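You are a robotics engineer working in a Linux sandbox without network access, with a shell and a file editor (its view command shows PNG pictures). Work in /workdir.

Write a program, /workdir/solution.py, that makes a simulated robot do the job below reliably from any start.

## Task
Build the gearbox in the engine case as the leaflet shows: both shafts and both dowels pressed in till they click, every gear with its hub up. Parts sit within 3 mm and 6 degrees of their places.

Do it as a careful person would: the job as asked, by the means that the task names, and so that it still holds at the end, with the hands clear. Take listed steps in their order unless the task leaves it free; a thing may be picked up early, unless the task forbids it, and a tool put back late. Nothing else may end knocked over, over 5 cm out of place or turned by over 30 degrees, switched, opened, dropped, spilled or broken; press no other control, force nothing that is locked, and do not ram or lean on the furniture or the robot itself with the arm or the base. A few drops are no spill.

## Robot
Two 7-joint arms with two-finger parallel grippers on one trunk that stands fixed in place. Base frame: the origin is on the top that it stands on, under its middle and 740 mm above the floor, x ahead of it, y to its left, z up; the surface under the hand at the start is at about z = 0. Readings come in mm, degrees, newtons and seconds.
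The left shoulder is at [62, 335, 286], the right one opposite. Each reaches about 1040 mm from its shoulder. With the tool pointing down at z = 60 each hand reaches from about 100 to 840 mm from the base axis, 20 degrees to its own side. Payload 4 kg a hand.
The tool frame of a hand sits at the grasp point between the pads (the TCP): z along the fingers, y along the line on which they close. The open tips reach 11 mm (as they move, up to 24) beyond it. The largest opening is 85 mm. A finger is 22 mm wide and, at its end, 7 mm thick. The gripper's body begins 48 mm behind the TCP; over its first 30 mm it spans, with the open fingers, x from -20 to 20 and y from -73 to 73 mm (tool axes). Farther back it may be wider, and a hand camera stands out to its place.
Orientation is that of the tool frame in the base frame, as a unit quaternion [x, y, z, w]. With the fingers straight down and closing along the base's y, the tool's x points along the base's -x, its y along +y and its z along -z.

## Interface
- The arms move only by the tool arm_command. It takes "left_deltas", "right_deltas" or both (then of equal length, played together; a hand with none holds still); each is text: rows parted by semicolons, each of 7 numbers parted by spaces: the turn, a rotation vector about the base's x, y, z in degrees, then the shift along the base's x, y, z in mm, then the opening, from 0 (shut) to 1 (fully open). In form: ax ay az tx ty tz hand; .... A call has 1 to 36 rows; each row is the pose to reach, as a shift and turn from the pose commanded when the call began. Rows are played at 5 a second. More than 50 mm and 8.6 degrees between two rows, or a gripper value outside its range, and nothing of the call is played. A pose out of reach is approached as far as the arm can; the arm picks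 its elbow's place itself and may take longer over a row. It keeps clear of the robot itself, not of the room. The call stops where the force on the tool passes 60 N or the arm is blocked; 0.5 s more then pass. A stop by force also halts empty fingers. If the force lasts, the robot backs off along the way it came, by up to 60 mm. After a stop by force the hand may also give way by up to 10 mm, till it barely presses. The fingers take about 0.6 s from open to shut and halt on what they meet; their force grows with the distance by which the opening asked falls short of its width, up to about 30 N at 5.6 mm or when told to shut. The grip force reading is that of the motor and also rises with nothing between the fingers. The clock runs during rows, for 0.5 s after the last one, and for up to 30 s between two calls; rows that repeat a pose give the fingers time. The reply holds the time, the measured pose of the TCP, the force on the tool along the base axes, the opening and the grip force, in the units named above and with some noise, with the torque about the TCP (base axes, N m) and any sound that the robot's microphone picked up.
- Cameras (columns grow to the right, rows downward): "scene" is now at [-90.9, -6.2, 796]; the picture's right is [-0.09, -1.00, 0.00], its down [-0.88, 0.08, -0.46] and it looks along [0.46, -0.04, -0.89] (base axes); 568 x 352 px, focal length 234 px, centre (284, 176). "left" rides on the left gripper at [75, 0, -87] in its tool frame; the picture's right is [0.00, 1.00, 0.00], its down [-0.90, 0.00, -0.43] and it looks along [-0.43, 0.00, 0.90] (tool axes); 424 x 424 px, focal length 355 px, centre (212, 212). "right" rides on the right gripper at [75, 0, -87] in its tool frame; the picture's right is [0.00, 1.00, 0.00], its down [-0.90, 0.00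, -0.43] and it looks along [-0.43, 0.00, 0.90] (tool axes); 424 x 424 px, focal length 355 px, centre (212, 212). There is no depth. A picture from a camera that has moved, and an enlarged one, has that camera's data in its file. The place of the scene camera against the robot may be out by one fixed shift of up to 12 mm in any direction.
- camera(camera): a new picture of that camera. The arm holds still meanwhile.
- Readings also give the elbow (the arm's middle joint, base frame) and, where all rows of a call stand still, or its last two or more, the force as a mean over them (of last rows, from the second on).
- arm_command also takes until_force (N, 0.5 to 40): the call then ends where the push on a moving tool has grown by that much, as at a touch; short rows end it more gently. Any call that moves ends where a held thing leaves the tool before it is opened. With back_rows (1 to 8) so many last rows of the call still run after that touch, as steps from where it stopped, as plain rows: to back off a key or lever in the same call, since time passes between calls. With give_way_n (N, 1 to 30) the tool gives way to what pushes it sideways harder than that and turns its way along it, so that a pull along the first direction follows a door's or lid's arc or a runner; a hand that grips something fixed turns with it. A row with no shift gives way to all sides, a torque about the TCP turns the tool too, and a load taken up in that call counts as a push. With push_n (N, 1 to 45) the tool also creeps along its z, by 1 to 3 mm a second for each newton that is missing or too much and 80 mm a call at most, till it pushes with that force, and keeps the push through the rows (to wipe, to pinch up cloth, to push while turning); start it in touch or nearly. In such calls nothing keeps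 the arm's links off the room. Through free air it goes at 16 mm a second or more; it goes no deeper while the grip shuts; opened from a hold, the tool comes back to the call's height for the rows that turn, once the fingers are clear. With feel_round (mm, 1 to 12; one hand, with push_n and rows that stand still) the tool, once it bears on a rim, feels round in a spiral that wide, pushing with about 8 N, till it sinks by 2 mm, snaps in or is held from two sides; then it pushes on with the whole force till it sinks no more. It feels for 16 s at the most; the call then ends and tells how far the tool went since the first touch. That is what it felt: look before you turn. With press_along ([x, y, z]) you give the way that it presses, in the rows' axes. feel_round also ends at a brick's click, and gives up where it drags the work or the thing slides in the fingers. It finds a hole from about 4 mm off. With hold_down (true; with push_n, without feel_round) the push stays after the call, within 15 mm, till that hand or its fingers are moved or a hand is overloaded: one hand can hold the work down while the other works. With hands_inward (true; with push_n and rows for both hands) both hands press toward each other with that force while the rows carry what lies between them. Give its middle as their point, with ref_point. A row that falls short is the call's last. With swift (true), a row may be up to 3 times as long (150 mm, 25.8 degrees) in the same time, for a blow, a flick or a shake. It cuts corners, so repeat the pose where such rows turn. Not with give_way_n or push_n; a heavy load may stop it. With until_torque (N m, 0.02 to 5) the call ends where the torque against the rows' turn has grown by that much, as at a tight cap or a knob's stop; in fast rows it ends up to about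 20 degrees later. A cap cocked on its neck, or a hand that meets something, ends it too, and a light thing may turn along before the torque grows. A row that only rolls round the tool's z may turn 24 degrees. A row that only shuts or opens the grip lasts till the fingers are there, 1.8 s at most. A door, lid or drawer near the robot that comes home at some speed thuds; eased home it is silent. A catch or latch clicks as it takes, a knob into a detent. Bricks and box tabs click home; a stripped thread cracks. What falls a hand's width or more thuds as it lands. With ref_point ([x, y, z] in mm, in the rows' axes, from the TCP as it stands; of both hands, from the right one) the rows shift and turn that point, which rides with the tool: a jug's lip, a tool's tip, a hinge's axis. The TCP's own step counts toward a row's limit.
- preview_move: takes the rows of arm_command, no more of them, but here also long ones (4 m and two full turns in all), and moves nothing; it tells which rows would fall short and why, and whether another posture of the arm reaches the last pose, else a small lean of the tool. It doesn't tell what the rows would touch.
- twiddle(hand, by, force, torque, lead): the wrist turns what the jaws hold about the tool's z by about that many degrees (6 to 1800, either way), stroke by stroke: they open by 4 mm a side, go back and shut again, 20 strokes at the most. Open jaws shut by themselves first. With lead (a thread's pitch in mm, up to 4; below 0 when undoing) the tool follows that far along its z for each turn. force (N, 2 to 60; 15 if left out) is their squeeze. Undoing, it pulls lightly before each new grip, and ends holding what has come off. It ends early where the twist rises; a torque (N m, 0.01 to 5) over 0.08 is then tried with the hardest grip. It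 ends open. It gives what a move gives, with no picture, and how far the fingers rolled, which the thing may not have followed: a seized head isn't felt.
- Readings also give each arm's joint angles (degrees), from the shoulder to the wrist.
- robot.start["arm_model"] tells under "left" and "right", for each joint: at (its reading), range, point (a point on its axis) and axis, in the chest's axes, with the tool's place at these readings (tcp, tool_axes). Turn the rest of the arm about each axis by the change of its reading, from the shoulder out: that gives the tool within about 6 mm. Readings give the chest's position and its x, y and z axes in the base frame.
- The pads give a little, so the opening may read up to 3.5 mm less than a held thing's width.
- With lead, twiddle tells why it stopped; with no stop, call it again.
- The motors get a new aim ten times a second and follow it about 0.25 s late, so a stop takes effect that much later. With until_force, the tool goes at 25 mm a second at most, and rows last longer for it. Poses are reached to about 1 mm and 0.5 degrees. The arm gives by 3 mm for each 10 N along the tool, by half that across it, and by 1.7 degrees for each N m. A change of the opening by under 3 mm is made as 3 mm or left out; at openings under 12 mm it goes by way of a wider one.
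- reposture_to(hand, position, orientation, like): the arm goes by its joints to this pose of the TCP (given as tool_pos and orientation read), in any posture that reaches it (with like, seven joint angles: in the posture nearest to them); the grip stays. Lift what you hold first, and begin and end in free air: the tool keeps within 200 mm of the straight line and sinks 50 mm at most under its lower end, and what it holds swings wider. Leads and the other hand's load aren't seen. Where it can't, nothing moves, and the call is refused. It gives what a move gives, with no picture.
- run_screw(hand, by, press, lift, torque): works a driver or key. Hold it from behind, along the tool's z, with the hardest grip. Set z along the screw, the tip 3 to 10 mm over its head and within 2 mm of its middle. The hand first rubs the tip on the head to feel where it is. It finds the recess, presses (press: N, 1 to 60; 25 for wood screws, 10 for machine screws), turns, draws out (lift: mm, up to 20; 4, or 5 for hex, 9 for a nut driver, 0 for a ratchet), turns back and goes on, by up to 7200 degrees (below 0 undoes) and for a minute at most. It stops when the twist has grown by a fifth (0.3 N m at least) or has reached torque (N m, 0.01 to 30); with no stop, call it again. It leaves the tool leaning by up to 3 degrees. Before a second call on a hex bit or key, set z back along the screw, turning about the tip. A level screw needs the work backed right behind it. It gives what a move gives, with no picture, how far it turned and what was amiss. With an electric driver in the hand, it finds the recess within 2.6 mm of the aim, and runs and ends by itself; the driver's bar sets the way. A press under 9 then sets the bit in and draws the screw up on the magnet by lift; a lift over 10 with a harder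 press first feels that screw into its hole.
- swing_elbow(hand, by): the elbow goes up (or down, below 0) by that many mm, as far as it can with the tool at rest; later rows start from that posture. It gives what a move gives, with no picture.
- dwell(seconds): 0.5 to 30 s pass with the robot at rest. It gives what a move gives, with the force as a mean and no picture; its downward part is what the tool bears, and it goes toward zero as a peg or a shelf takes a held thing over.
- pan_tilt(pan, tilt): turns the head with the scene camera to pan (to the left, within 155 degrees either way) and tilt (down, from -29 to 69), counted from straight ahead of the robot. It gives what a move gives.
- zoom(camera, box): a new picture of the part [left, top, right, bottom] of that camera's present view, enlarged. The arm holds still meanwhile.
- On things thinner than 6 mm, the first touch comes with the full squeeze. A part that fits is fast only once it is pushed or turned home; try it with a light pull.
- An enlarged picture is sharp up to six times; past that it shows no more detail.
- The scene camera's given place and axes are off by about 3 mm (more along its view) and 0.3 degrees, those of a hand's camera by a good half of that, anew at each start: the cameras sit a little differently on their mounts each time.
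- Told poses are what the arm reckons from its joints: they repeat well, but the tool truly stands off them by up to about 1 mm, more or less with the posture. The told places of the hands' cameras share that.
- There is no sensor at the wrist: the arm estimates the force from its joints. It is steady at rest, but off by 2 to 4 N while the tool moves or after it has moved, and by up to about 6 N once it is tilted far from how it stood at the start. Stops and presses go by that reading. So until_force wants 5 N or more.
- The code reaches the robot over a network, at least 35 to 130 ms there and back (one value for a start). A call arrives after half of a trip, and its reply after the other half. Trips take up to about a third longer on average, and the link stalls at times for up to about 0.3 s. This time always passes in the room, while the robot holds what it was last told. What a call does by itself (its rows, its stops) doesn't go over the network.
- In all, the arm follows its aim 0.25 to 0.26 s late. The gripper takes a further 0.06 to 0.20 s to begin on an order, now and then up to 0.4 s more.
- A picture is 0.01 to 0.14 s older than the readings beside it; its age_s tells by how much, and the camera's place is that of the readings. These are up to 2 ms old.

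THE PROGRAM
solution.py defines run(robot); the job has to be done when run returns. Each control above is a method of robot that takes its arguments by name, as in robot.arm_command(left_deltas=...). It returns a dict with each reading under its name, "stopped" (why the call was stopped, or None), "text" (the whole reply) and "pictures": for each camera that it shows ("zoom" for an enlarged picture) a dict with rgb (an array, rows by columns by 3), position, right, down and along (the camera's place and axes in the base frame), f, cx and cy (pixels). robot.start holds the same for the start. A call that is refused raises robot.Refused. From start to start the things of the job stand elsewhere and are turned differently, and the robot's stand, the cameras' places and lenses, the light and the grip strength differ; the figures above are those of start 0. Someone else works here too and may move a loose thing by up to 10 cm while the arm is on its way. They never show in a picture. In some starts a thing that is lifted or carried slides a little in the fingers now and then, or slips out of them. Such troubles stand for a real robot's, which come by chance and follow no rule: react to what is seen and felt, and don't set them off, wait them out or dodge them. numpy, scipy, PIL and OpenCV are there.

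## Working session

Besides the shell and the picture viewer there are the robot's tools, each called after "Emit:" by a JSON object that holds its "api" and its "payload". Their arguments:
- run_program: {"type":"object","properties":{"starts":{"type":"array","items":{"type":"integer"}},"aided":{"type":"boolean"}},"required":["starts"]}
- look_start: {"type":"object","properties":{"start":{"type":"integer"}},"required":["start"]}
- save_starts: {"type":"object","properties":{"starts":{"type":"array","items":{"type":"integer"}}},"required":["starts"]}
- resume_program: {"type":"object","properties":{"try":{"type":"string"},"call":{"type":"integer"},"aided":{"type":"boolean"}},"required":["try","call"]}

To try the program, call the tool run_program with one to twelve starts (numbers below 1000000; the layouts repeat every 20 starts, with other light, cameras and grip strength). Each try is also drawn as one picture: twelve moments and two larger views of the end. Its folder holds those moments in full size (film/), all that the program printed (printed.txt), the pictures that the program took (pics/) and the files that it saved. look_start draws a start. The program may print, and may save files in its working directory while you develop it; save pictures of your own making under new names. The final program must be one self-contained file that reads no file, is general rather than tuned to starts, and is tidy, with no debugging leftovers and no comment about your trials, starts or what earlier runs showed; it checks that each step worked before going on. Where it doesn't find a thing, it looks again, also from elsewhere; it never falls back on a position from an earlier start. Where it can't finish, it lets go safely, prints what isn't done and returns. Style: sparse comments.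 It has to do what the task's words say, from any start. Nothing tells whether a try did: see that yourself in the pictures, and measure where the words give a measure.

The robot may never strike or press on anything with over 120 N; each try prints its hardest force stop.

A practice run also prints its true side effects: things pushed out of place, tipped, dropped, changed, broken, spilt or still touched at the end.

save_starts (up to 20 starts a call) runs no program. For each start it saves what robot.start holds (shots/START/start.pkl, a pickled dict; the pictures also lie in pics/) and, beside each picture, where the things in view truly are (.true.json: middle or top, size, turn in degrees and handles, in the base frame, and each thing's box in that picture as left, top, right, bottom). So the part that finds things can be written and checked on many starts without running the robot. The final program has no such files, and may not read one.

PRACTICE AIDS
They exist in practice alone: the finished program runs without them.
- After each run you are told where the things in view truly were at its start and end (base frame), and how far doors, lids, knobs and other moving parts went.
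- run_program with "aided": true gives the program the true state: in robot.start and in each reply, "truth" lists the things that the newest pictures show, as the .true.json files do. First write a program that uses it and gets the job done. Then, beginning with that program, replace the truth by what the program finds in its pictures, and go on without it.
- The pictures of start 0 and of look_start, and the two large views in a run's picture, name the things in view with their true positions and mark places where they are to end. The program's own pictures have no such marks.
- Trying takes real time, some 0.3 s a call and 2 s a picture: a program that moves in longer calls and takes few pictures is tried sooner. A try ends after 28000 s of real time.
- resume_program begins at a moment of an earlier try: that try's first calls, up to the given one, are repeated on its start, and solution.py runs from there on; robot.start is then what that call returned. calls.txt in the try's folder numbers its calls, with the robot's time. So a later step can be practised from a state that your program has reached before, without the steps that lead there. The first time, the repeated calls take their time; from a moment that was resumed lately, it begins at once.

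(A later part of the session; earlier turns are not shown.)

Emit:
{"api": "resume_program", "payload": {"try": "059_start241", "call": 336, "aided": true}}

```text
start 241: the program ran to its end; ended at 577 s after 3 calls; force stops 0; side effects: none; picture: runs/062_start241/film.png
truly, at the start (base frame, mm): largest silver gear middle [223.0, 175.0, 20.0], turned -73.0 degrees; small black gear middle [384.0, -223.0, 20.0], turned -66.0 degrees; large silver gear middle [427.0, 305.0, 20.0], turned 36.0 degrees; middle black gear middle [185.0, -326.0, 8.0], turned -21.0 degrees; small silver gear middle [475.0, 84.0, 20.0], turned -78.0 degrees; large black gear middle [180.0, -84.0, 8.0], turned 13.0 degrees; smallest silver gear middle [269.0, 288.0, 20.0], turned -101.0 degrees; bronze bush middle [245.0, -422.0, 6.0], turned -161.0 degrees; black main shaft middle [440.0, -230.0, 71.0], turned -90.0 degrees; silver countershaft middle [440.0, -290.0, 71.0], turned -90.0 degrees; hollow dowel middle [461.0, -137.0, 17.0], turned 101.0 degrees; hollow dowel middle [424.0, -31.0, 18.0], turned -73.0 degrees; left engine case middle [321.0, -40.0, 27.0], turned -90.0 degrees; gearbox parts board middle [350.0, -40.0, 15.0], turned -90.0 degrees; gearbox leaflet middle [618.0, -31.0, 133.0], turned -90.0 degrees
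truly, at the end (base frame, mm): largest silver gear middle [325.0, -103.0, 44.0], turned -72.0 degrees; small black gear middle [325.0, -62.0, 60.0], turned -97.0 degrees; large silver gear middle [325.0, -103.0, 60.0], turned -9.0 degrees; middle black gear middle [325.0, -62.0, 76.0], turned 14.0 degrees; small silver gear middle [325.0, -103.0, 76.0], turned -120.0 degrees; large black gear middle [325.0, -62.0, 92.0], turned -64.0 degrees; smallest silver gear middle [326.0, -103.0, 92.0], turned -71.0 degrees; bronze bush middle [325.0, -103.0, 105.0], turned -148.0 degrees; black main shaft middle [325.0, -62.0, 75.0], turned -45.0 degrees; silver countershaft middle [325.0, -103.0, 75.0], turned -57.0 degrees; hollow dowel middle [368.0, -136.0, 41.0], turned 142.0 degrees; hollow dowel middle [291.0, 47.0, 41.0], turned -157.0 degrees; orange shop t-shirt middle [407.0, 533.0, 44.0], its own corners (two of the hem, then the upper outer ends) [[399.0, 627.0, 3.0], [426.0, 523.0, 2.0], [279.0, 614.0, 12.0], [467.0, 602.0, 1.0]], the middle of its top edge [376.0, 423.0, 5.0], 12% lying open
12 largest silver [0, -41, 44] t0; small black ge [0, 0, 60] t0; large silver g [0, -41, 60] t0; small silver g [0, -41, 76] t0; large black ge [0, 0, 92] t0; smallest silve [1, -41, 92] t0; bronze bush [0, -41, 105] t0; black main sha [0, 0, 75] t0; silver counter [0, -41, 75] t0; hollow dowel [43, -74, 41] t180; hollow dowel [-34, 109, 41] t0; middle black g [0, 0, 76] t0
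```

Emit:
{"api": "resume_program", "payload": {"try": "059_start242", "call": 357, "aided": true}}

```text
start 242: the program ran to its end; ended at 604 s after 3 calls; force stops 0; side effects: none; picture: runs/063_start242/film.png
truly, at the start (base frame, mm): largest silver gear middle [237.0, 308.0, 20.0], turned 127.0 degrees; small black gear middle [475.0, 150.0, 20.0], turned 147.0 degrees; large silver gear middle [296.0, 426.0, 15.0], turned -55.0 degrees; middle black gear middle [196.0, -278.0, 8.0], turned -45.0 degrees; small silver gear middle [457.0, 35.0, 20.0], turned 3.0 degrees; large black gear middle [180.0, -62.0, 8.0], turned -147.0 degrees; smallest silver gear middle [197.0, 181.0, 8.0], turned 133.0 degrees; bronze bush middle [476.0, -248.0, 18.0], turned -88.0 degrees; black main shaft middle [440.0, -130.0, 71.0], turned -90.0 degrees; silver countershaft middle [440.0, -190.0, 71.0], turned -90.0 degrees; hollow dowel middle [290.0, 199.0, 17.0], turned 53.0 degrees; hollow dowel middle [411.0, 203.0, 17.0], turned 169.0 degrees; gearbox leaflet middle [616.0, 7.0, 133.0], turned -91.0 degrees; left engine case middle [321.0, 60.0, 27.0], turned -90.0 degrees; gearbox parts board middle [350.0, 60.0, 15.0], turned -90.0 degrees
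truly, at the end (base frame, mm): largest silver gear middle [325.0, -3.0, 44.0], turned 57.0 degrees; small black gear middle [325.0, 38.0, 60.0], turned 136.0 degrees; large silver gear middle [325.0, -4.0, 60.0], turned -104.0 degrees; middle black gear middle [325.0, 38.0, 76.0], turned 30.0 degrees; small silver gear middle [325.0, -4.0, 76.0], turned -11.0 degrees; large black gear middle [326.0, 38.0, 92.0], turned 141.0 degrees; smallest silver gear middle [326.0, -3.0, 92.0], turned 58.0 degrees; bronze bush middle [325.0, -3.0, 105.0], turned -83.0 degrees; black main shaft middle [325.0, 38.0, 75.0], turned -74.0 degrees; silver countershaft middle [325.0, -3.0, 75.0], turned -59.0 degrees; hollow dowel middle [368.0, -37.0, 41.0], turned 63.0 degrees; hollow dowel middle [291.0, 146.0, 41.0], turned -25.0 degrees; orange shop t-shirt middle [407.0, 633.0, 44.0], its own corners (two of the hem, then the upper outer ends) [[399.0, 727.0, 3.0], [426.0, 623.0, 2.0], [279.0, 714.0, 12.0], [467.0, 702.0, 1.0]], the middle of its top edge [375.0, 523.0, 5.0], 12% lying open
12 largest silver [0, -41, 44] t0; small black ge [0, 0, 60] t0; large silver g [0, -42, 60] t0; small silver g [0, -42, 76] t0; large black ge [1, 0, 92] t0; smallest silve [1, -41, 92] t0; bronze bush [0, -41, 105] t0; black main sha [0, 0, 75] t0; silver counter [0, -41, 75] t0; hollow dowel [43, -75, 41] t0; hollow dowel [-34, 108, 41] t180; middle black g [0, 0, 76] t0
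```

Emit:
{"api": "resume_program", "payload": {"try": "059_start243", "call": 331, "aided": true}}

```text
start 243: the program ran to its end; ended at 565 s after 3 calls; force stops 0; side effects: none; picture: runs/064_start243/film.png
truly, at the start (base frame, mm): largest silver gear middle [127.0, 121.0, 8.0], turned 13.0 degrees; small black gear middle [248.0, -228.0, 20.0], turned -175.0 degrees; large silver gear middle [405.0, 318.0, 17.0], turned 160.0 degrees; middle black gear middle [205.0, -357.0, 20.0], turned -38.0 degrees; small silver gear middle [313.0, 138.0, 20.0], turned -112.0 degrees; large black gear middle [150.0, -121.0, 14.0], turned -84.0 degrees; smallest silver gear middle [149.0, 266.0, 8.0], turned 57.0 degrees; bronze bush middle [271.0, -373.0, 18.0], turned 36.0 degrees; black main shaft middle [390.0, -230.0, 71.0], turned -90.0 degrees; silver countershaft middle [390.0, -290.0, 71.0], turned -90.0 degrees; hollow dowel middle [364.0, 109.0, 17.0], turned -90.0 degrees; hollow dowel middle [429.0, -157.0, 17.0], turned -159.0 degrees; left engine case middle [271.0, -40.0, 27.0], turned -90.0 degrees; gearbox parts board middle [300.0, -40.0, 15.0], turned -90.0 degrees; gearbox leaflet middle [565.0, -91.0, 133.0], turned -90.0 degrees
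truly, at the end (base frame, mm): largest silver gear middle [275.0, -103.0, 44.0], turned -68.0 degrees; small black gear middle [275.0, -62.0, 60.0], turned -142.0 degrees; large silver gear middle [275.0, -103.0, 60.0], turned 129.0 degrees; middle black gear middle [275.0, -62.0, 76.0], turned 37.0 degrees; small silver gear middle [275.0, -103.0, 76.0], turned -83.0 degrees; large black gear middle [275.0, -62.0, 92.0], turned -10.0 degrees; smallest silver gear middle [275.0, -103.0, 92.0], turned 131.0 degrees; bronze bush middle [275.0, -103.0, 105.0], turned 52.0 degrees; black main shaft middle [275.0, -62.0, 75.0], turned -31.0 degrees; silver countershaft middle [275.0, -103.0, 75.0], turned -59.0 degrees; hollow dowel middle [241.0, 47.0, 41.0], turned 143.0 degrees; hollow dowel middle [317.0, -137.0, 41.0], turned -168.0 degrees; orange shop t-shirt middle [358.0, 533.0, 44.0], its own corners (two of the hem, then the upper outer ends) [[350.0, 627.0, 3.0], [376.0, 523.0, 2.0], [229.0, 614.0, 12.0], [417.0, 602.0, 1.0]], the middle of its top edge [326.0, 423.0, 5.0], 12% lying open
12 largest silver [0, -41, 44] t0; small black ge [0, 0, 60] t0; large silver g [0, -41, 60] t0; small silver g [0, -41, 76] t0; large black ge [0, 0, 92] t0; smallest silve [0, -41, 92] t0; bronze bush [0, -41, 105] t0; black main sha [0, 0, 75] t0; silver counter [0, -41, 75] t0; hollow dowel [-34, 109, 41] t0; hollow dowel [42, -75, 41] t0; middle black g [0, 0, 76] t0
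```

Emit:
{"api": "resume_program", "payload": {"try": "059_start244", "call": 393, "aided": true}}

```text
start 244: the program ran to its end; ended at 732 s after 3 calls; force stops 0; side effects: none; picture: runs/065_start244/film.png
truly, at the start (base frame, mm): largest silver gear middle [235.0, 286.0, 20.0], turned -122.0 degrees; small black gear middle [449.0, 34.0, 20.0], turned 32.0 degrees; large silver gear middle [430.0, 296.0, 20.0], turned -16.0 degrees; middle black gear middle [183.0, -326.0, 8.0], turned 73.0 degrees; small silver gear middle [469.0, 101.0, 20.0], turned 113.0 degrees; large black gear middle [199.0, -107.0, 14.0], turned -139.0 degrees; smallest silver gear middle [191.0, 185.0, 8.0], turned -30.0 degrees; bronze bush middle [204.0, -418.0, 6.0], turned 160.0 degrees; black main shaft middle [440.0, -230.0, 71.0], turned -90.0 degrees; silver countershaft middle [440.0, -290.0, 71.0], turned -90.0 degrees; hollow dowel middle [310.0, 118.0, 17.0], turned 146.0 degrees; hollow dowel middle [501.0, 177.0, 5.0], turned 177.0 degrees; left engine case middle [321.0, -40.0, 27.0], turned -90.0 degrees; gearbox parts board middle [350.0, -40.0, 15.0], turned -90.0 degrees; gearbox leaflet middle [621.0, 4.0, 133.0], turned -87.0 degrees
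truly, at the end (base frame, mm): largest silver gear middle [325.0, -103.0, 44.0], turned -161.0 degrees; small black gear middle [325.0, -62.0, 60.0], turned 3.0 degrees; large silver gear middle [325.0, -103.0, 60.0], turned -76.0 degrees; middle black gear middle [326.0, -62.0, 76.0], turned 100.0 degrees; small silver gear middle [325.0, -103.0, 76.0], turned 67.0 degrees; large black gear middle [326.0, -62.0, 92.0], turned -55.0 degrees; smallest silver gear middle [325.0, -103.0, 92.0], turned -104.0 degrees; bronze bush middle [325.0, -103.0, 105.0], turned 130.0 degrees; black main shaft middle [325.0, -62.0, 75.0], turned -45.0 degrees; silver countershaft middle [325.0, -103.0, 75.0], turned -60.0 degrees; hollow dowel middle [368.0, -136.0, 41.0], turned 28.0 degrees; hollow dowel middle [291.0, 47.0, 41.0], turned -52.0 degrees; orange shop t-shirt middle [407.0, 533.0, 44.0], its own corners (two of the hem, then the upper outer ends) [[399.0, 627.0, 3.0], [426.0, 523.0, 2.0], [279.0, 614.0, 12.0], [467.0, 602.0, 1.0]], the middle of its top edge [376.0, 423.0, 5.0], 12% lying open
12 largest silver [0, -41, 44] t0; small black ge [0, 0, 60] t0; large silver g [0, -41, 60] t0; small silver g [0, -41, 76] t0; large black ge [1, 0, 92] t0; smallest silve [0, -41, 92] t0; bronze bush [0, -41, 105] t0; black main sha [0, 0, 75] t0; silver counter [0, -41, 75] t0; hollow dowel [43, -74, 41] t0; hollow dowel [-34, 109, 41] t0; middle black g [1, 0, 76] t0
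```

Emit:
{"api": "resume_program", "payload": {"try": "059_start245", "call": 330, "aided": true}}

```text
start 245: the program ran to its end; ended at 582 s after 3 calls; force stops 0; side effects: none; picture: runs/066_start245/film.png
truly, at the start (base frame, mm): largest silver gear middle [144.0, 133.0, 14.0], turned -160.0 degrees; small black gear middle [306.0, -141.0, 20.0], turned -180.0 degrees; large silver gear middle [394.0, 325.0, 20.0], turned 13.0 degrees; middle black gear middle [162.0, -321.0, 16.0], turned 68.0 degrees; small silver gear middle [390.0, -100.0, 20.0], turned -51.0 degrees; large black gear middle [150.0, -91.0, 14.0], turned 67.0 degrees; smallest silver gear middle [159.0, 214.0, 15.0], turned 48.0 degrees; bronze bush middle [243.0, -380.0, 6.0], turned -27.0 degrees; black main shaft middle [390.0, -180.0, 71.0], turned -90.0 degrees; silver countershaft middle [390.0, -240.0, 71.0], turned -90.0 degrees; hollow dowel middle [373.0, 134.0, 18.0], turned 75.0 degrees; gearbox leaflet middle [558.0, 21.0, 133.0], turned -94.0 degrees; gearbox parts board middle [300.0, 10.0, 15.0], turned -90.0 degrees; left engine case middle [271.0, 10.0, 27.0], turned -90.0 degrees
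truly, at the end (base frame, mm): largest silver gear middle [275.0, -53.0, 44.0], turned 177.0 degrees; small black gear middle [275.0, -12.0, 60.0], turned 168.0 degrees; large silver gear middle [275.0, -53.0, 60.0], turned -31.0 degrees; middle black gear middle [275.0, -12.0, 76.0], turned 95.0 degrees; small silver gear middle [275.0, -53.0, 76.0], turned -49.0 degrees; large black gear middle [275.0, -12.0, 92.0], turned 170.0 degrees; smallest silver gear middle [275.0, -53.0, 92.0], turned -31.0 degrees; bronze bush middle [275.0, -53.0, 105.0], turned -43.0 degrees; black main shaft middle [275.0, -12.0, 75.0], turned -30.0 degrees; silver countershaft middle [275.0, -53.0, 75.0], turned -76.0 degrees; hollow dowel middle [318.0, -86.0, 41.0], turned -24.0 degrees; hollow dowel middle [241.0, 97.0, 41.0], turned -105.0 degrees; orange shop t-shirt middle [357.0, 583.0, 44.0], its own corners (two of the hem, then the upper outer ends) [[349.0, 677.0, 3.0], [376.0, 573.0, 2.0], [229.0, 664.0, 12.0], [417.0, 652.0, 1.0]], the middle of its top edge [326.0, 473.0, 5.0], 12% lying open
12 largest silver [0, -41, 44] t0; large silver g [0, -41, 60] t0; small silver g [0, -41, 76] t0; large black ge [0, 0, 92] t0; smallest silve [0, -41, 92] t0; bronze bush [0, -41, 105] t0; black main sha [0, 0, 75] t0; silver counter [0, -41, 75] t0; hollow dowel [43, -74, 41] t180; small black ge [0, 0, 60] t0; middle black g [0, 0, 76] t0; hollow dowel [-34, 109, 41] t180
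```

Emit:
{"api": "resume_program", "payload": {"try": "059_start246", "call": 384, "aided": true}}

```text
start 246: the program ran to its end; ended at 667 s after 3 calls; force stops 0; side effects: none; picture: runs/067_start246/film.png
truly, at the start (base frame, mm): largest silver gear middle [175.0, 319.0, 20.0], turned 154.0 degrees; small black gear middle [439.0, 88.0, 15.0], turned 49.0 degrees; large silver gear middle [200.0, 437.0, 8.0], turned -54.0 degrees; middle black gear middle [194.0, -245.0, 20.0], turned 138.0 degrees; small silver gear middle [423.0, 176.0, 20.0], turned 103.0 degrees; large black gear middle [121.0, -70.0, 8.0], turned 12.0 degrees; smallest silver gear middle [134.0, 196.0, 8.0], turned 145.0 degrees; bronze bush middle [351.0, -172.0, 18.0], turned 95.0 degrees; black main shaft middle [390.0, -130.0, 71.0], turned -90.0 degrees; silver countershaft middle [390.0, -190.0, 71.0], turned -90.0 degrees; hollow dowel middle [392.0, 229.0, 17.0], turned -38.0 degrees; hollow dowel middle [422.0, -162.0, 17.0], turned 177.0 degrees; gearbox leaflet middle [575.0, 47.0, 133.0], turned -88.0 degrees; gearbox parts board middle [300.0, 60.0, 15.0], turned -90.0 degrees; left engine case middle [271.0, 60.0, 27.0], turned -90.0 degrees; orange shop t-shirt middle [357.0, 633.0, 44.0], its own corners (two of the hem, then the upper outer ends) [[349.0, 727.0, 3.0], [376.0, 623.0, 2.0], [229.0, 714.0, 12.0], [417.0, 702.0, 1.0]], the middle of its top edge [325.0, 523.0, 5.0], 12% lying open
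truly, at the end (base frame, mm): largest silver gear middle [275.0, -3.0, 44.0], turned 136.0 degrees; small black gear middle [275.0, 38.0, 60.0], turned 0.0 degrees; large silver gear middle [275.0, -3.0, 60.0], turned 51.0 degrees; middle black gear middle [275.0, 38.0, 76.0], turned 138.0 degrees; small silver gear middle [275.0, -3.0, 76.0], turned 73.0 degrees; large black gear middle [275.0, 39.0, 92.0], turned 69.0 degrees; smallest silver gear middle [276.0, -3.0, 92.0], turned 85.0 degrees; bronze bush middle [275.0, -3.0, 105.0], turned 141.0 degrees; black main shaft middle [275.0, 38.0, 75.0], turned -46.0 degrees; silver countershaft middle [275.0, -3.0, 75.0], turned -59.0 degrees; hollow dowel middle [241.0, 147.0, 41.0], turned -123.0 degrees; hollow dowel middle [318.0, -36.0, 41.0], turned -120.0 degrees; orange shop t-shirt middle [357.0, 633.0, 44.0], its own corners (two of the hem, then the upper outer ends) [[349.0, 727.0, 3.0], [376.0, 623.0, 2.0], [229.0, 714.0, 12.0], [417.0, 702.0, 1.0]], the middle of its top edge [325.0, 523.0, 5.0], 12% lying open
12 largest silver [0, -41, 44] t0; small black ge [0, 0, 60] t0; large silver g [0, -41, 60] t0; small silver g [0, -41, 76] t0; large black ge [0, 1, 92] t0; smallest silve [1, -41, 92] t0; bronze bush [0, -41, 105] t0; black main sha [0, 0, 75] t0; silver counter [0, -41, 75] t0; hollow dowel [-34, 109, 41] t0; hollow dowel [43, -74, 41] t180; middle black g [0, 0, 76] t0
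```

Emit:
{"api": "resume_program", "payload": {"try": "059_start247", "call": 306, "aided": true}}

```text
start 247: the program ran to its end; ended at 548 s after 3 calls; force stops 0; side effects: none; picture: runs/068_start247/film.png
truly, at the start (base frame, mm): largest silver gear middle [133.0, 68.0, 8.0], turned 101.0 degrees; small black gear middle [414.0, -190.0, 20.0], turned -126.0 degrees; large silver gear middle [341.0, 222.0, 20.0], turned 113.0 degrees; middle black gear middle [175.0, -357.0, 20.0], turned 16.0 degrees; small silver gear middle [378.0, 114.0, 20.0], turned -121.0 degrees; large black gear middle [153.0, -131.0, 15.0], turned 56.0 degrees; smallest silver gear middle [202.0, 193.0, 20.0], turned 81.0 degrees; bronze bush middle [378.0, -438.0, 18.0], turned 7.0 degrees; black main shaft middle [390.0, -280.0, 71.0], turned -90.0 degrees; silver countershaft middle [390.0, -340.0, 71.0], turned -90.0 degrees; hollow dowel middle [427.0, -55.0, 17.0], turned 134.0 degrees; gearbox leaflet middle [561.0, -59.0, 133.0], turned -88.0 degrees; left engine case middle [271.0, -90.0, 27.0], turned -90.0 degrees; gearbox parts board middle [300.0, -90.0, 15.0], turned -90.0 degrees
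truly, at the end (base frame, mm): largest silver gear middle [275.0, -153.0, 44.0], turned 40.0 degrees; small black gear middle [275.0, -112.0, 60.0], turned -84.0 degrees; large silver gear middle [275.0, -153.0, 60.0], turned 157.0 degrees; middle black gear middle [275.0, -112.0, 76.0], turned 75.0 degrees; small silver gear middle [275.0, -153.0, 76.0], turned -136.0 degrees; large black gear middle [275.0, -112.0, 92.0], turned 145.0 degrees; smallest silver gear middle [275.0, -153.0, 92.0], turned 80.0 degrees; bronze bush middle [275.0, -153.0, 105.0], turned 6.0 degrees; black main shaft middle [275.0, -112.0, 75.0], turned -60.0 degrees; silver countershaft middle [275.0, -153.0, 75.0], turned -15.0 degrees; hollow dowel middle [318.0, -186.0, 41.0], turned 175.0 degrees; hollow dowel middle [241.0, -3.0, 41.0], turned 115.0 degrees; orange shop t-shirt middle [357.0, 483.0, 44.0], its own corners (two of the hem, then the upper outer ends) [[349.0, 577.0, 3.0], [376.0, 473.0, 2.0], [229.0, 564.0, 12.0], [417.0, 552.0, 1.0]], the middle of its top edge [326.0, 373.0, 5.0], 12% lying open
12 largest silver [0, -41, 44] t0; small black ge [0, 0, 60] t0; large silver g [0, -41, 60] t0; small silver g [0, -41, 76] t0; large black ge [0, 0, 92] t0; smallest silve [0, -41, 92] t0; bronze bush [0, -41, 105] t0; black main sha [0, 0, 75] t0; silver counter [0, -41, 75] t0; hollow dowel [-34, 109, 41] t180; middle black g [0, 0, 76] t0; hollow dowel [43, -74, 41] t0
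```

Emit:
{"api": "resume_program", "payload": {"try": "059_start251", "call": 343, "aided": true}}

```text
start 251: the program ran to its end; ended at 598 s after 3 calls; force stops 0; side effects: none; picture: runs/069_start251/film.png
truly, at the start (base frame, mm): largest silver gear middle [153.0, 183.0, 16.0], turned -11.0 degrees; small black gear middle [429.0, -122.0, 20.0], turned 14.0 degrees; large silver gear middle [418.0, 202.0, 20.0], turned -14.0 degrees; middle black gear middle [153.0, -327.0, 14.0], turned -57.0 degrees; small silver gear middle [295.0, 157.0, 20.0], turned -172.0 degrees; large black gear middle [148.0, 12.0, 14.0], turned -152.0 degrees; smallest silver gear middle [192.0, 294.0, 20.0], turned -18.0 degrees; bronze bush middle [439.0, -320.0, 12.0], turned -21.0 degrees; black main shaft middle [390.0, -230.0, 71.0], turned -90.0 degrees; silver countershaft middle [390.0, -290.0, 71.0], turned -90.0 degrees; hollow dowel middle [382.0, -190.0, 17.0], turned -30.0 degrees; gearbox leaflet middle [575.0, -40.0, 133.0], turned -90.0 degrees; left engine case middle [271.0, -40.0, 27.0], turned -90.0 degrees; gearbox parts board middle [300.0, -40.0, 15.0], turned -90.0 degrees
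truly, at the end (base frame, mm): largest silver gear middle [275.0, -103.0, 44.0], turned -104.0 degrees; small black gear middle [275.0, -62.0, 60.0], turned 28.0 degrees; large silver gear middle [275.0, -103.0, 60.0], turned -91.0 degrees; middle black gear middle [275.0, -62.0, 76.0], turned -9.0 degrees; small silver gear middle [275.0, -103.0, 76.0], turned 158.0 degrees; large black gear middle [275.0, -62.0, 92.0], turned 161.0 degrees; smallest silver gear middle [275.0, -103.0, 92.0], turned 12.0 degrees; bronze bush middle [275.0, -103.0, 105.0], turned 58.0 degrees; black main shaft middle [275.0, -62.0, 75.0], turned -61.0 degrees; silver countershaft middle [275.0, -103.0, 75.0], turned -45.0 degrees; hollow dowel middle [241.0, 47.0, 41.0], turned -69.0 degrees; hollow dowel middle [318.0, -136.0, 41.0], turned -153.0 degrees; orange shop t-shirt middle [357.0, 533.0, 44.0], its own corners (two of the hem, then the upper outer ends) [[349.0, 627.0, 3.0], [376.0, 523.0, 2.0], [229.0, 614.0, 12.0], [417.0, 602.0, 1.0]], the middle of its top edge [326.0, 423.0, 5.0], 12% lying open
12 largest silver [0, -41, 44] t0; small black ge [0, 0, 60] t0; large silver g [0, -41, 60] t0; small silver g [0, -41, 76] t0; large black ge [0, 0, 92] t0; smallest silve [0, -41, 92] t0; bronze bush [0, -41, 105] t0; black main sha [0, 0, 75] t0; silver counter [0, -41, 75] t0; hollow dowel [43, -74, 41] t180; middle black g [0, 0, 76] t0; hollow dowel [-34, 109, 41] t180
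```

Emit:
{"api": "resume_program", "payload": {"try": "059_start252", "call": 366, "aided": true}}

```text
start 252: the program ran to its end; ended at 690 s after 3 calls; force stops 0; side effects: none; picture: runs/070_start252/film.png
truly, at the start (base frame, mm): largest silver gear middle [170.0, 128.0, 8.0], turned -23.0 degrees; small black gear middle [490.0, -194.0, 15.0], turned -40.0 degrees; large silver gear middle [346.0, 331.0, 15.0], turned 118.0 degrees; middle black gear middle [268.0, -300.0, 20.0], turned -122.0 degrees; small silver gear middle [486.0, 175.0, 18.0], turned 176.0 degrees; large black gear middle [177.0, -78.0, 8.0], turned 119.0 degrees; smallest silver gear middle [207.0, 262.0, 15.0], turned -177.0 degrees; bronze bush middle [416.0, -370.0, 18.0], turned 85.0 degrees; black main shaft middle [440.0, -230.0, 71.0], turned -90.0 degrees; silver countershaft middle [440.0, -290.0, 71.0], turned -90.0 degrees; hollow dowel middle [503.0, 22.0, 5.0], turned -165.0 degrees; hollow dowel middle [293.0, -187.0, 17.0], turned -135.0 degrees; left engine case middle [321.0, -40.0, 27.0], turned -90.0 degrees; gearbox parts board middle [350.0, -40.0, 15.0], turned -90.0 degrees; gearbox leaflet middle [628.0, -20.0, 133.0], turned -90.0 degrees
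truly, at the end (base frame, mm): largest silver gear middle [325.0, -103.0, 44.0], turned -40.0 degrees; small black gear middle [325.0, -62.0, 60.0], turned -124.0 degrees; large silver gear middle [326.0, -103.0, 60.0], turned 98.0 degrees; middle black gear middle [326.0, -62.0, 76.0], turned -78.0 degrees; small silver gear middle [326.0, -103.0, 76.0], turned -78.0 degrees; large black gear middle [326.0, -62.0, 92.0], turned 60.0 degrees; smallest silver gear middle [326.0, -103.0, 92.0], turned 123.0 degrees; bronze bush middle [325.0, -103.0, 105.0], turned 160.0 degrees; black main shaft middle [325.0, -62.0, 75.0], turned -76.0 degrees; silver countershaft middle [325.0, -103.0, 75.0], turned -45.0 degrees; hollow dowel middle [368.0, -136.0, 41.0], turned -52.0 degrees; hollow dowel middle [291.0, 47.0, 41.0], turned -47.0 degrees; orange shop t-shirt middle [407.0, 533.0, 44.0], its own corners (two of the hem, then the upper outer ends) [[399.0, 627.0, 3.0], [426.0, 523.0, 2.0], [279.0, 614.0, 12.0], [467.0, 602.0, 1.0]], the middle of its top edge [376.0, 423.0, 5.0], 12% lying open
12 largest silver [0, -41, 44] t0; small black ge [0, 0, 60] t0; large silver g [1, -41, 60] t0; middle black g [1, 0, 76] t0; small silver g [1, -41, 76] t0; large black ge [1, 0, 92] t0; smallest silve [1, -41, 92] t0; bronze bush [0, -41, 105] t0; black main sha [0, 0, 75] t0; silver counter [0, -41, 75] t0; hollow dowel [43, -74, 41] t180; hollow dowel [-34, 109, 41] t180
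```

Emit:
{"api": "resume_program", "payload": {"try": "059_start254", "call": 337, "aided": true}}

```text
start 254: the program ran to its end; ended at 579 s after 3 calls; force stops 0; side effects: none; picture: runs/071_start254/film.png
truly, at the start (base frame, mm): largest silver gear middle [198.0, 143.0, 15.0], turned -63.0 degrees; small black gear middle [479.0, -144.0, 20.0], turned -23.0 degrees; large silver gear middle [308.0, 282.0, 20.0], turned 83.0 degrees; middle black gear middle [176.0, -304.0, 8.0], turned -49.0 degrees; small silver gear middle [456.0, 118.0, 20.0], turned 33.0 degrees; large black gear middle [238.0, -202.0, 20.0], turned -124.0 degrees; smallest silver gear middle [203.0, 254.0, 14.0], turned 128.0 degrees; bronze bush middle [301.0, -431.0, 6.0], turned 45.0 degrees; black main shaft middle [440.0, -230.0, 71.0], turned -90.0 degrees; silver countershaft middle [440.0, -290.0, 71.0], turned -90.0 degrees; hollow dowel middle [498.0, -191.0, 5.0], turned 151.0 degrees; hollow dowel middle [439.0, 49.0, 17.0], turned 139.0 degrees; gearbox leaflet middle [630.0, -18.0, 133.0], turned -91.0 degrees; left engine case middle [321.0, -40.0, 27.0], turned -90.0 degrees; gearbox parts board middle [350.0, -40.0, 15.0], turned -90.0 degrees
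truly, at the end (base frame, mm): largest silver gear middle [325.0, -103.0, 44.0], turned -109.0 degrees; small black gear middle [325.0, -62.0, 60.0], turned 4.0 degrees; large silver gear middle [325.0, -103.0, 60.0], turned 20.0 degrees; middle black gear middle [326.0, -62.0, 76.0], turned -95.0 degrees; small silver gear middle [325.0, -103.0, 76.0], turned 33.0 degrees; large black gear middle [326.0, -62.0, 92.0], turned -94.0 degrees; smallest silver gear middle [325.0, -103.0, 92.0], turned 56.0 degrees; bronze bush middle [325.0, -103.0, 105.0], turned 31.0 degrees; black main shaft middle [325.0, -62.0, 75.0], turned -60.0 degrees; silver countershaft middle [325.0, -103.0, 75.0], turned -45.0 degrees; hollow dowel middle [368.0, -136.0, 41.0], turned 15.0 degrees; hollow dowel middle [291.0, 47.0, 41.0], turned 151.0 degrees; orange shop t-shirt middle [407.0, 533.0, 44.0], its own corners (two of the hem, then the upper outer ends) [[399.0, 627.0, 3.0], [426.0, 523.0, 2.0], [279.0, 614.0, 12.0], [467.0, 602.0, 1.0]], the middle of its top edge [376.0, 423.0, 5.0], 12% lying open
12 largest silver [0, -41, 44] t0; small black ge [0, 0, 60] t0; large silver g [0, -41, 60] t0; small silver g [0, -41, 76] t0; large black ge [1, 0, 92] t0; smallest silve [0, -41, 92] t0; bronze bush [0, -41, 105] t0; black main sha [0, 0, 75] t0; silver counter [0, -41, 75] t0; hollow dowel [43, -74, 41] t0; hollow dowel [-34, 109, 41] t0; middle black g [1, 0, 76] t0
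```

Emit:
{"api": "resume_program", "payload": {"try": "059_start258", "call": 325, "aided": true}}

```text
start 258: the program ran to its end; ended at 547 s after 3 calls; force stops 0; side effects: none; picture: runs/072_start258/film.png
truly, at the start (base frame, mm): largest silver gear middle [133.0, 94.0, 8.0], turned 89.0 degrees; small black gear middle [336.0, -205.0, 20.0], turned -117.0 degrees; large silver gear middle [294.0, 284.0, 20.0], turned 123.0 degrees; middle black gear middle [213.0, -361.0, 20.0], turned -105.0 degrees; small silver gear middle [389.0, 42.0, 20.0], turned -95.0 degrees; large black gear middle [146.0, -215.0, 8.0], turned -166.0 degrees; smallest silver gear middle [226.0, 195.0, 20.0], turned -138.0 degrees; bronze bush middle [354.0, -417.0, 6.0], turned 80.0 degrees; black main shaft middle [390.0, -230.0, 71.0], turned -90.0 degrees; silver countershaft middle [390.0, -290.0, 71.0], turned -90.0 degrees; hollow dowel middle [438.0, 58.0, 5.0], turned -164.0 degrees; hollow dowel middle [454.0, 161.0, 5.0], turned 63.0 degrees; gearbox leaflet middle [575.0, -40.0, 133.0], turned -90.0 degrees; gearbox parts board middle [300.0, -40.0, 15.0], turned -90.0 degrees; left engine case middle [271.0, -40.0, 27.0], turned -90.0 degrees
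truly, at the end (base frame, mm): largest silver gear middle [275.0, -103.0, 44.0], turned 55.0 degrees; small black gear middle [275.0, -62.0, 60.0], turned -107.0 degrees; large silver gear middle [275.0, -104.0, 60.0], turned 77.0 degrees; middle black gear middle [275.0, -62.0, 76.0], turned -30.0 degrees; small silver gear middle [275.0, -103.0, 76.0], turned -65.0 degrees; large black gear middle [275.0, -62.0, 92.0], turned -76.0 degrees; smallest silver gear middle [275.0, -103.0, 92.0], turned -123.0 degrees; bronze bush middle [275.0, -103.0, 105.0], turned 80.0 degrees; black main shaft middle [275.0, -62.0, 75.0], turned -31.0 degrees; silver countershaft middle [275.0, -103.0, 75.0], turned -59.0 degrees; hollow dowel middle [318.0, -137.0, 41.0], turned -171.0 degrees; hollow dowel middle [241.0, 46.0, 41.0], turned 84.0 degrees; orange shop t-shirt middle [357.0, 533.0, 44.0], its own corners (two of the hem, then the upper outer ends) [[349.0, 627.0, 3.0], [376.0, 523.0, 2.0], [229.0, 614.0, 12.0], [417.0, 602.0, 1.0]], the middle of its top edge [326.0, 423.0, 5.0], 12% lying open
12 largest silver [0, -41, 44] t0; small black ge [0, 0, 60] t0; large silver g [0, -42, 60] t0; small silver g [0, -41, 76] t0; large black ge [0, 0, 92] t0; smallest silve [0, -41, 92] t0; bronze bush [0, -41, 105] t0; black main sha [0, 0, 75] t0; silver counter [0, -41, 75] t0; hollow dowel [43, -75, 41] t180; hollow dowel [-34, 108, 41] t180; middle black g [0, 0, 76] t0
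```

```bash
cd /workdir; cat > solution.py <<'EOF'
import re
def run(robot):
    s = robot.start
    print('REPLY stopped:', s['stopped'], '| widths', s.get('left_width'), s.get('right_width'), '|', re.findall(r'heard[^\n]*', s['text']))
EOF
echo ok
```

```text
ok
```

Emit:
{"api": "resume_program", "payload": {"try": "059_start240", "call": 92}}

```text
start 240: the program ran to its end; ended at 158 s after 0 calls; force stops 0; side effects: none; picture: runs/073_start240/film.png
truly, at the start (base frame, mm): largest silver gear middle [201.0, 300.0, 15.0], turned 144.0 degrees; small black gear middle [457.0, -138.0, 20.0], turned -168.0 degrees; large silver gear middle [341.0, 234.0, 20.0], turned -17.0 degrees; middle black gear middle [275.0, -330.0, 20.0], turned -90.0 degrees; small silver gear middle [441.0, 57.0, 20.0], turned 95.0 degrees; large black gear middle [200.0, -289.0, 14.0], turned -86.0 degrees; smallest silver gear middle [233.0, 156.0, 20.0], turned 115.0 degrees; bronze bush middle [297.0, -425.0, 6.0], turned 160.0 degrees; black main shaft middle [440.0, -230.0, 71.0], turned -90.0 degrees; silver countershaft middle [440.0, -290.0, 71.0], turned -90.0 degrees; hollow dowel middle [500.0, 59.0, 5.0], turned 135.0 degrees; hollow dowel middle [420.0, -115.0, 17.0], turned -4.0 degrees; left engine case middle [321.0, -40.0, 27.0], turned -90.0 degrees; gearbox parts board middle [350.0, -40.0, 15.0], turned -90.0 degrees; gearbox leaflet middle [625.0, -40.0, 133.0], turned -90.0 degrees
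truly, at the end (base frame, mm): largest silver gear middle [325.0, -103.0, 44.0], turned 112.0 degrees; small black gear middle [457.0, -138.0, 20.0], turned -168.0 degrees; large silver gear middle [342.0, 235.0, 20.0], turned -20.0 degrees; small silver gear middle [441.0, 57.0, 20.0], turned 95.0 degrees; large black gear middle [200.0, -289.0, 14.0], turned -86.0 degrees; smallest silver gear middle [233.0, 156.0, 20.0], turned 115.0 degrees; black main shaft middle [325.0, -62.0, 75.0], turned -46.0 degrees; silver countershaft middle [325.0, -103.0, 75.0], turned -45.0 degrees; hollow dowel middle [500.0, 59.0, 5.0], turned 135.0 degrees; hollow dowel middle [420.0, -115.0, 17.0], turned -4.0 degrees; left engine case middle [321.0, -40.0, 27.0], turned -90.0 degrees; gearbox parts board middle [350.0, -40.0, 15.0], turned -90.0 degrees; orange shop t-shirt middle [408.0, 533.0, 44.0], its own corners (two of the hem, then the upper outer ends) [[400.0, 627.0, 3.0], [426.0, 523.0, 2.0], [279.0, 614.0, 12.0], [467.0, 602.0, 1.0]], the middle of its top edge [376.0, 423.0, 5.0], 12% lying open; gearbox leaflet middle [625.0, -40.0, 133.0], turned -90.0 degrees
REPLY stopped: stopped in row 5 (right hand): the held thing left the tool; the commanded pose is now the measured one | widths 85.2 21.6 | []
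```

Emit:
{"api": "resume_program", "payload": {"try": "059_start240", "call": 115}}

```text
start 240: the program ran to its end; ended at 193 s after 0 calls; force stops 0; side effects: gb gear is still touched; picture: runs/074_start240/film.png
truly, at the start (base frame, mm): largest silver gear middle [201.0, 300.0, 15.0], turned 144.0 degrees; small black gear middle [457.0, -138.0, 20.0], turned -168.0 degrees; large silver gear middle [341.0, 234.0, 20.0], turned -17.0 degrees; middle black gear middle [275.0, -330.0, 20.0], turned -90.0 degrees; small silver gear middle [441.0, 57.0, 20.0], turned 95.0 degrees; large black gear middle [200.0, -289.0, 14.0], turned -86.0 degrees; smallest silver gear middle [233.0, 156.0, 20.0], turned 115.0 degrees; bronze bush middle [297.0, -425.0, 6.0], turned 160.0 degrees; black main shaft middle [440.0, -230.0, 71.0], turned -90.0 degrees; silver countershaft middle [440.0, -290.0, 71.0], turned -90.0 degrees; hollow dowel middle [500.0, 59.0, 5.0], turned 135.0 degrees; hollow dowel middle [420.0, -115.0, 17.0], turned -4.0 degrees; left engine case middle [321.0, -40.0, 27.0], turned -90.0 degrees; gearbox parts board middle [350.0, -40.0, 15.0], turned -90.0 degrees; gearbox leaflet middle [625.0, -40.0, 133.0], turned -90.0 degrees
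truly, at the end (base frame, mm): largest silver gear middle [325.0, -103.0, 44.0], turned 112.0 degrees; small black gear middle [457.0, -138.0, 20.0], turned -168.0 degrees; large silver gear middle [342.0, 235.0, 60.0], turned -20.0 degrees; small silver gear middle [441.0, 57.0, 20.0], turned 95.0 degrees; large black gear middle [200.0, -289.0, 14.0], turned -86.0 degrees; smallest silver gear middle [233.0, 156.0, 20.0], turned 115.0 degrees; black main shaft middle [325.0, -62.0, 75.0], turned -46.0 degrees; silver countershaft middle [325.0, -103.0, 75.0], turned -45.0 degrees; left engine case middle [321.0, -40.0, 27.0], turned -90.0 degrees; gearbox parts board middle [350.0, -40.0, 15.0], turned -90.0 degrees; orange shop t-shirt middle [408.0, 533.0, 44.0], its own corners (two of the hem, then the upper outer ends) [[400.0, 627.0, 3.0], [426.0, 523.0, 2.0], [279.0, 614.0, 12.0], [467.0, 602.0, 1.0]], the middle of its top edge [376.0, 423.0, 5.0], 12% lying open; gearbox leaflet middle [625.0, -40.0, 133.0], turned -90.0 degrees
REPLY stopped: None | widths 85.2 50.8 | []
```

Emit:
{"api": "resume_program", "payload": {"try": "059_start240", "call": 238}}

```text
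start 240: the program ran to its end; ended at 393 s after 0 calls; force stops 0; side effects: gb gear is still touched; picture: runs/075_start240/film.png
truly, at the start (base frame, mm): largest silver gear middle [201.0, 300.0, 15.0], turned 144.0 degrees; small black gear middle [457.0, -138.0, 20.0], turned -168.0 degrees; large silver gear middle [341.0, 234.0, 20.0], turned -17.0 degrees; middle black gear middle [275.0, -330.0, 20.0], turned -90.0 degrees; small silver gear middle [441.0, 57.0, 20.0], turned 95.0 degrees; large black gear middle [200.0, -289.0, 14.0], turned -86.0 degrees; smallest silver gear middle [233.0, 156.0, 20.0], turned 115.0 degrees; bronze bush middle [297.0, -425.0, 6.0], turned 160.0 degrees; black main shaft middle [440.0, -230.0, 71.0], turned -90.0 degrees; silver countershaft middle [440.0, -290.0, 71.0], turned -90.0 degrees; hollow dowel middle [500.0, 59.0, 5.0], turned 135.0 degrees; hollow dowel middle [420.0, -115.0, 17.0], turned -4.0 degrees; left engine case middle [321.0, -40.0, 27.0], turned -90.0 degrees; gearbox parts board middle [350.0, -40.0, 15.0], turned -90.0 degrees; gearbox leaflet middle [625.0, -40.0, 133.0], turned -90.0 degrees
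truly, at the end (base frame, mm): largest silver gear middle [326.0, -103.0, 44.0], turned 112.0 degrees; large silver gear middle [325.0, -103.0, 60.0], turned 42.0 degrees; middle black gear middle [325.0, -62.0, 76.0], turned -43.0 degrees; small silver gear middle [326.0, -103.0, 76.0], turned 51.0 degrees; large black gear middle [200.0, -289.0, 123.0], turned -86.0 degrees; smallest silver gear middle [325.0, -103.0, 92.0], turned 80.0 degrees; black main shaft middle [325.0, -62.0, 75.0], turned -46.0 degrees; silver countershaft middle [325.0, -103.0, 75.0], turned -45.0 degrees; left engine case middle [321.0, -40.0, 27.0], turned -90.0 degrees; gearbox parts board middle [350.0, -40.0, 15.0], turned -90.0 degrees
REPLY stopped: None | widths 43.2 50.1 | []
```

Emit:
{"api": "resume_program", "payload": {"try": "059_start240", "call": 264}}

```text
start 240: the program ran to its end; ended at 440 s after 0 calls; force stops 0; side effects: none; picture: runs/076_start240/film.png
truly, at the start (base frame, mm): largest silver gear middle [201.0, 300.0, 15.0], turned 144.0 degrees; small black gear middle [457.0, -138.0, 20.0], turned -168.0 degrees; large silver gear middle [341.0, 234.0, 20.0], turned -17.0 degrees; middle black gear middle [275.0, -330.0, 20.0], turned -90.0 degrees; small silver gear middle [441.0, 57.0, 20.0], turned 95.0 degrees; large black gear middle [200.0, -289.0, 14.0], turned -86.0 degrees; smallest silver gear middle [233.0, 156.0, 20.0], turned 115.0 degrees; bronze bush middle [297.0, -425.0, 6.0], turned 160.0 degrees; black main shaft middle [440.0, -230.0, 71.0], turned -90.0 degrees; silver countershaft middle [440.0, -290.0, 71.0], turned -90.0 degrees; hollow dowel middle [500.0, 59.0, 5.0], turned 135.0 degrees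; hollow dowel middle [420.0, -115.0, 17.0], turned -4.0 degrees; left engine case middle [321.0, -40.0, 27.0], turned -90.0 degrees; gearbox parts board middle [350.0, -40.0, 15.0], turned -90.0 degrees; gearbox leaflet middle [625.0, -40.0, 133.0], turned -90.0 degrees
truly, at the end (base frame, mm): largest silver gear middle [326.0, -103.0, 44.0], turned 112.0 degrees; large silver gear middle [325.0, -103.0, 60.0], turned 42.0 degrees; middle black gear middle [325.0, -62.0, 76.0], turned -43.0 degrees; small silver gear middle [326.0, -103.0, 76.0], turned 51.0 degrees; large black gear middle [185.0, -331.0, 8.0], turned 130.0 degrees; smallest silver gear middle [325.0, -103.0, 92.0], turned 80.0 degrees; black main shaft middle [325.0, -62.0, 75.0], turned -46.0 degrees; silver countershaft middle [325.0, -103.0, 75.0], turned -45.0 degrees; left engine case middle [321.0, -40.0, 27.0], turned -90.0 degrees; gearbox parts board middle [350.0, -40.0, 15.0], turned -90.0 degrees
REPLY stopped: None | widths 0.0 50.1 | []
```

Emit:
{"api": "resume_program", "payload": {"try": "059_start240", "call": 358}}

```text
start 240: the program ran to its end; ended at 600 s after 0 calls; force stops 0; side effects: gb dowel is still touched; picture: runs/077_start240/film.png
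truly, at the start (base frame, mm): largest silver gear middle [201.0, 300.0, 15.0], turned 144.0 degrees; small black gear middle [457.0, -138.0, 20.0], turned -168.0 degrees; large silver gear middle [341.0, 234.0, 20.0], turned -17.0 degrees; middle black gear middle [275.0, -330.0, 20.0], turned -90.0 degrees; small silver gear middle [441.0, 57.0, 20.0], turned 95.0 degrees; large black gear middle [200.0, -289.0, 14.0], turned -86.0 degrees; smallest silver gear middle [233.0, 156.0, 20.0], turned 115.0 degrees; bronze bush middle [297.0, -425.0, 6.0], turned 160.0 degrees; black main shaft middle [440.0, -230.0, 71.0], turned -90.0 degrees; silver countershaft middle [440.0, -290.0, 71.0], turned -90.0 degrees; hollow dowel middle [500.0, 59.0, 5.0], turned 135.0 degrees; hollow dowel middle [420.0, -115.0, 17.0], turned -4.0 degrees; left engine case middle [321.0, -40.0, 27.0], turned -90.0 degrees; gearbox parts board middle [350.0, -40.0, 15.0], turned -90.0 degrees; gearbox leaflet middle [625.0, -40.0, 133.0], turned -90.0 degrees
truly, at the end (base frame, mm): largest silver gear middle [326.0, -103.0, 44.0], turned 112.0 degrees; large silver gear middle [325.0, -103.0, 60.0], turned 42.0 degrees; middle black gear middle [325.0, -62.0, 76.0], turned -43.0 degrees; small silver gear middle [326.0, -103.0, 76.0], turned 51.0 degrees; large black gear middle [185.0, -331.0, 8.0], turned 130.0 degrees; smallest silver gear middle [325.0, -103.0, 92.0], turned 80.0 degrees; hollow dowel middle [390.0, 180.0, 64.0], turned 118.0 degrees; left engine case middle [321.0, -40.0, 27.0], turned -90.0 degrees; gearbox parts board middle [350.0, -40.0, 15.0], turned -90.0 degrees; gearbox leaflet middle [625.0, -40.0, 133.0], turned -90.0 degrees; orange shop t-shirt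 middle [408.0, 533.0, 44.0], its own corners (two of the hem, then the upper outer ends) [[400.0, 627.0, 3.0], [426.0, 523.0, 2.0], [279.0, 614.0, 12.0], [467.0, 602.0, 1.0]], the middle of its top edge [376.0, 423.0, 5.0], 12% lying open
REPLY stopped: None | widths 53.6 8.5 | []
```

Emit:
{"api": "resume_program", "payload": {"try": "059_start242", "call": 213}}

```text
start 242: the program ran to its end; ended at 353 s after 0 calls; force stops 0; side effects: none; picture: runs/078_start242/film.png
truly, at the start (base frame, mm): largest silver gear middle [237.0, 308.0, 20.0], turned 127.0 degrees; small black gear middle [475.0, 150.0, 20.0], turned 147.0 degrees; large silver gear middle [296.0, 426.0, 15.0], turned -55.0 degrees; middle black gear middle [196.0, -278.0, 8.0], turned -45.0 degrees; small silver gear middle [457.0, 35.0, 20.0], turned 3.0 degrees; large black gear middle [180.0, -62.0, 8.0], turned -147.0 degrees; smallest silver gear middle [197.0, 181.0, 8.0], turned 133.0 degrees; bronze bush middle [476.0, -248.0, 18.0], turned -88.0 degrees; black main shaft middle [440.0, -130.0, 71.0], turned -90.0 degrees; silver countershaft middle [440.0, -190.0, 71.0], turned -90.0 degrees; hollow dowel middle [290.0, 199.0, 17.0], turned 53.0 degrees; hollow dowel middle [411.0, 203.0, 17.0], turned 169.0 degrees; gearbox leaflet middle [616.0, 7.0, 133.0], turned -91.0 degrees; left engine case middle [321.0, 60.0, 27.0], turned -90.0 degrees; gearbox parts board middle [350.0, 60.0, 15.0], turned -90.0 degrees
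truly, at the end (base frame, mm): largest silver gear middle [325.0, -3.0, 44.0], turned 57.0 degrees; small black gear middle [325.0, 38.0, 60.0], turned 136.0 degrees; large silver gear middle [325.0, -4.0, 60.0], turned -104.0 degrees; small silver gear middle [325.0, -4.0, 76.0], turned -11.0 degrees; large black gear middle [326.0, 38.0, 92.0], turned 141.0 degrees; smallest silver gear middle [326.0, -3.0, 92.0], turned 58.0 degrees; bronze bush middle [498.0, -233.0, 12.0], turned -99.0 degrees; black main shaft middle [325.0, 38.0, 75.0], turned -74.0 degrees; hollow dowel middle [290.0, 199.0, 17.0], turned 53.0 degrees; hollow dowel middle [411.0, 203.0, 17.0], turned 169.0 degrees; gearbox leaflet middle [616.0, 7.0, 133.0], turned -91.0 degrees; gearbox parts board middle [350.0, 60.0, 15.0], turned -90.0 degrees; left engine case middle [321.0, 60.0, 27.0], turned -90.0 degrees; orange shop t-shirt middle [407.0, 633.0, 44.0], its own corners (two of the hem, then the upper outer ends) [[399.0, 727.0, 3.0], [426.0, 623.0, 2.0], [279.0, 714.0, 12.0], [467.0, 702.0, 1.0]], the middle of its top edge [375.0, 523.0, 5.0], 12% lying open
REPLY stopped: stopped in row 4 (right hand): the held thing left the tool; the commanded pose is now the measured one | widths 48.1 0.0 | []
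```

Emit:
{"api": "resume_program", "payload": {"try": "059_start244", "call": 151}}

```text
start 244: the program ran to its end; ended at 271 s after 0 calls; force stops 0; side effects: none; picture: runs/079_start244/film.png
truly, at the start (base frame, mm): largest silver gear middle [235.0, 286.0, 20.0], turned -122.0 degrees; small black gear middle [449.0, 34.0, 20.0], turned 32.0 degrees; large silver gear middle [430.0, 296.0, 20.0], turned -16.0 degrees; middle black gear middle [183.0, -326.0, 8.0], turned 73.0 degrees; small silver gear middle [469.0, 101.0, 20.0], turned 113.0 degrees; large black gear middle [199.0, -107.0, 14.0], turned -139.0 degrees; smallest silver gear middle [191.0, 185.0, 8.0], turned -30.0 degrees; bronze bush middle [204.0, -418.0, 6.0], turned 160.0 degrees; black main shaft middle [440.0, -230.0, 71.0], turned -90.0 degrees; silver countershaft middle [440.0, -290.0, 71.0], turned -90.0 degrees; hollow dowel middle [310.0, 118.0, 17.0], turned 146.0 degrees; hollow dowel middle [501.0, 177.0, 5.0], turned 177.0 degrees; left engine case middle [321.0, -40.0, 27.0], turned -90.0 degrees; gearbox parts board middle [350.0, -40.0, 15.0], turned -90.0 degrees; gearbox leaflet middle [621.0, 4.0, 133.0], turned -87.0 degrees
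truly, at the end (base frame, mm): largest silver gear middle [325.0, -103.0, 44.0], turned -161.0 degrees; small black gear middle [325.0, -62.0, 60.0], turned 3.0 degrees; large silver gear middle [325.0, -103.0, 60.0], turned -76.0 degrees; middle black gear middle [250.0, -268.0, 20.0], turned 80.0 degrees; small silver gear middle [325.0, -103.0, 76.0], turned 67.0 degrees; large black gear middle [199.0, -107.0, 14.0], turned -139.0 degrees; smallest silver gear middle [191.0, 185.0, 8.0], turned -30.0 degrees; bronze bush middle [204.0, -418.0, 6.0], turned 160.0 degrees; black main shaft middle [325.0, -62.0, 75.0], turned -45.0 degrees; silver countershaft middle [325.0, -103.0, 75.0], turned -60.0 degrees; hollow dowel middle [310.0, 118.0, 17.0], turned 146.0 degrees; hollow dowel middle [501.0, 177.0, 5.0], turned 177.0 degrees; left engine case middle [321.0, -40.0, 27.0], turned -90.0 degrees; gearbox parts board middle [350.0, -40.0, 15.0], turned -90.0 degrees
REPLY stopped: stopped (left hand): the held thing left the tool; the commanded pose is now the measured one | widths 0.0 71.8 | ['heard: thud']
```

Emit:
{"api": "resume_program", "payload": {"try": "059_start244", "call": 225}}

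```text
start 244: the program ran to its end; ended at 407 s after 0 calls; force stops 0; side effects: gb gear is still touched; picture: runs/080_start244/film.png
truly, at the start (base frame, mm): largest silver gear middle [235.0, 286.0, 20.0], turned -122.0 degrees; small black gear middle [449.0, 34.0, 20.0], turned 32.0 degrees; large silver gear middle [430.0, 296.0, 20.0], turned -16.0 degrees; middle black gear middle [183.0, -326.0, 8.0], turned 73.0 degrees; small silver gear middle [469.0, 101.0, 20.0], turned 113.0 degrees; large black gear middle [199.0, -107.0, 14.0], turned -139.0 degrees; smallest silver gear middle [191.0, 185.0, 8.0], turned -30.0 degrees; bronze bush middle [204.0, -418.0, 6.0], turned 160.0 degrees; black main shaft middle [440.0, -230.0, 71.0], turned -90.0 degrees; silver countershaft middle [440.0, -290.0, 71.0], turned -90.0 degrees; hollow dowel middle [310.0, 118.0, 17.0], turned 146.0 degrees; hollow dowel middle [501.0, 177.0, 5.0], turned 177.0 degrees; left engine case middle [321.0, -40.0, 27.0], turned -90.0 degrees; gearbox parts board middle [350.0, -40.0, 15.0], turned -90.0 degrees; gearbox leaflet middle [621.0, 4.0, 133.0], turned -87.0 degrees
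truly, at the end (base frame, mm): largest silver gear middle [325.0, -103.0, 44.0], turned -161.0 degrees; small black gear middle [325.0, -62.0, 60.0], turned 3.0 degrees; large silver gear middle [325.0, -103.0, 60.0], turned -76.0 degrees; middle black gear middle [288.0, -217.0, 20.0], turned -55.0 degrees; small silver gear middle [325.0, -103.0, 76.0], turned 67.0 degrees; large black gear middle [325.0, -61.0, 154.0], turned -51.0 degrees; smallest silver gear middle [325.0, -103.0, 92.0], turned -104.0 degrees; bronze bush middle [204.0, -418.0, 6.0], turned 160.0 degrees; black main shaft middle [325.0, -62.0, 75.0], turned -45.0 degrees; silver countershaft middle [325.0, -103.0, 75.0], turned -60.0 degrees; left engine case middle [321.0, -40.0, 27.0], turned -90.0 degrees; gearbox parts board middle [350.0, -40.0, 15.0], turned -90.0 degrees; gearbox leaflet middle [621.0, 4.0, 133.0], turned -87.0 degrees
REPLY stopped: None | widths 43.3 49.8 | []
```

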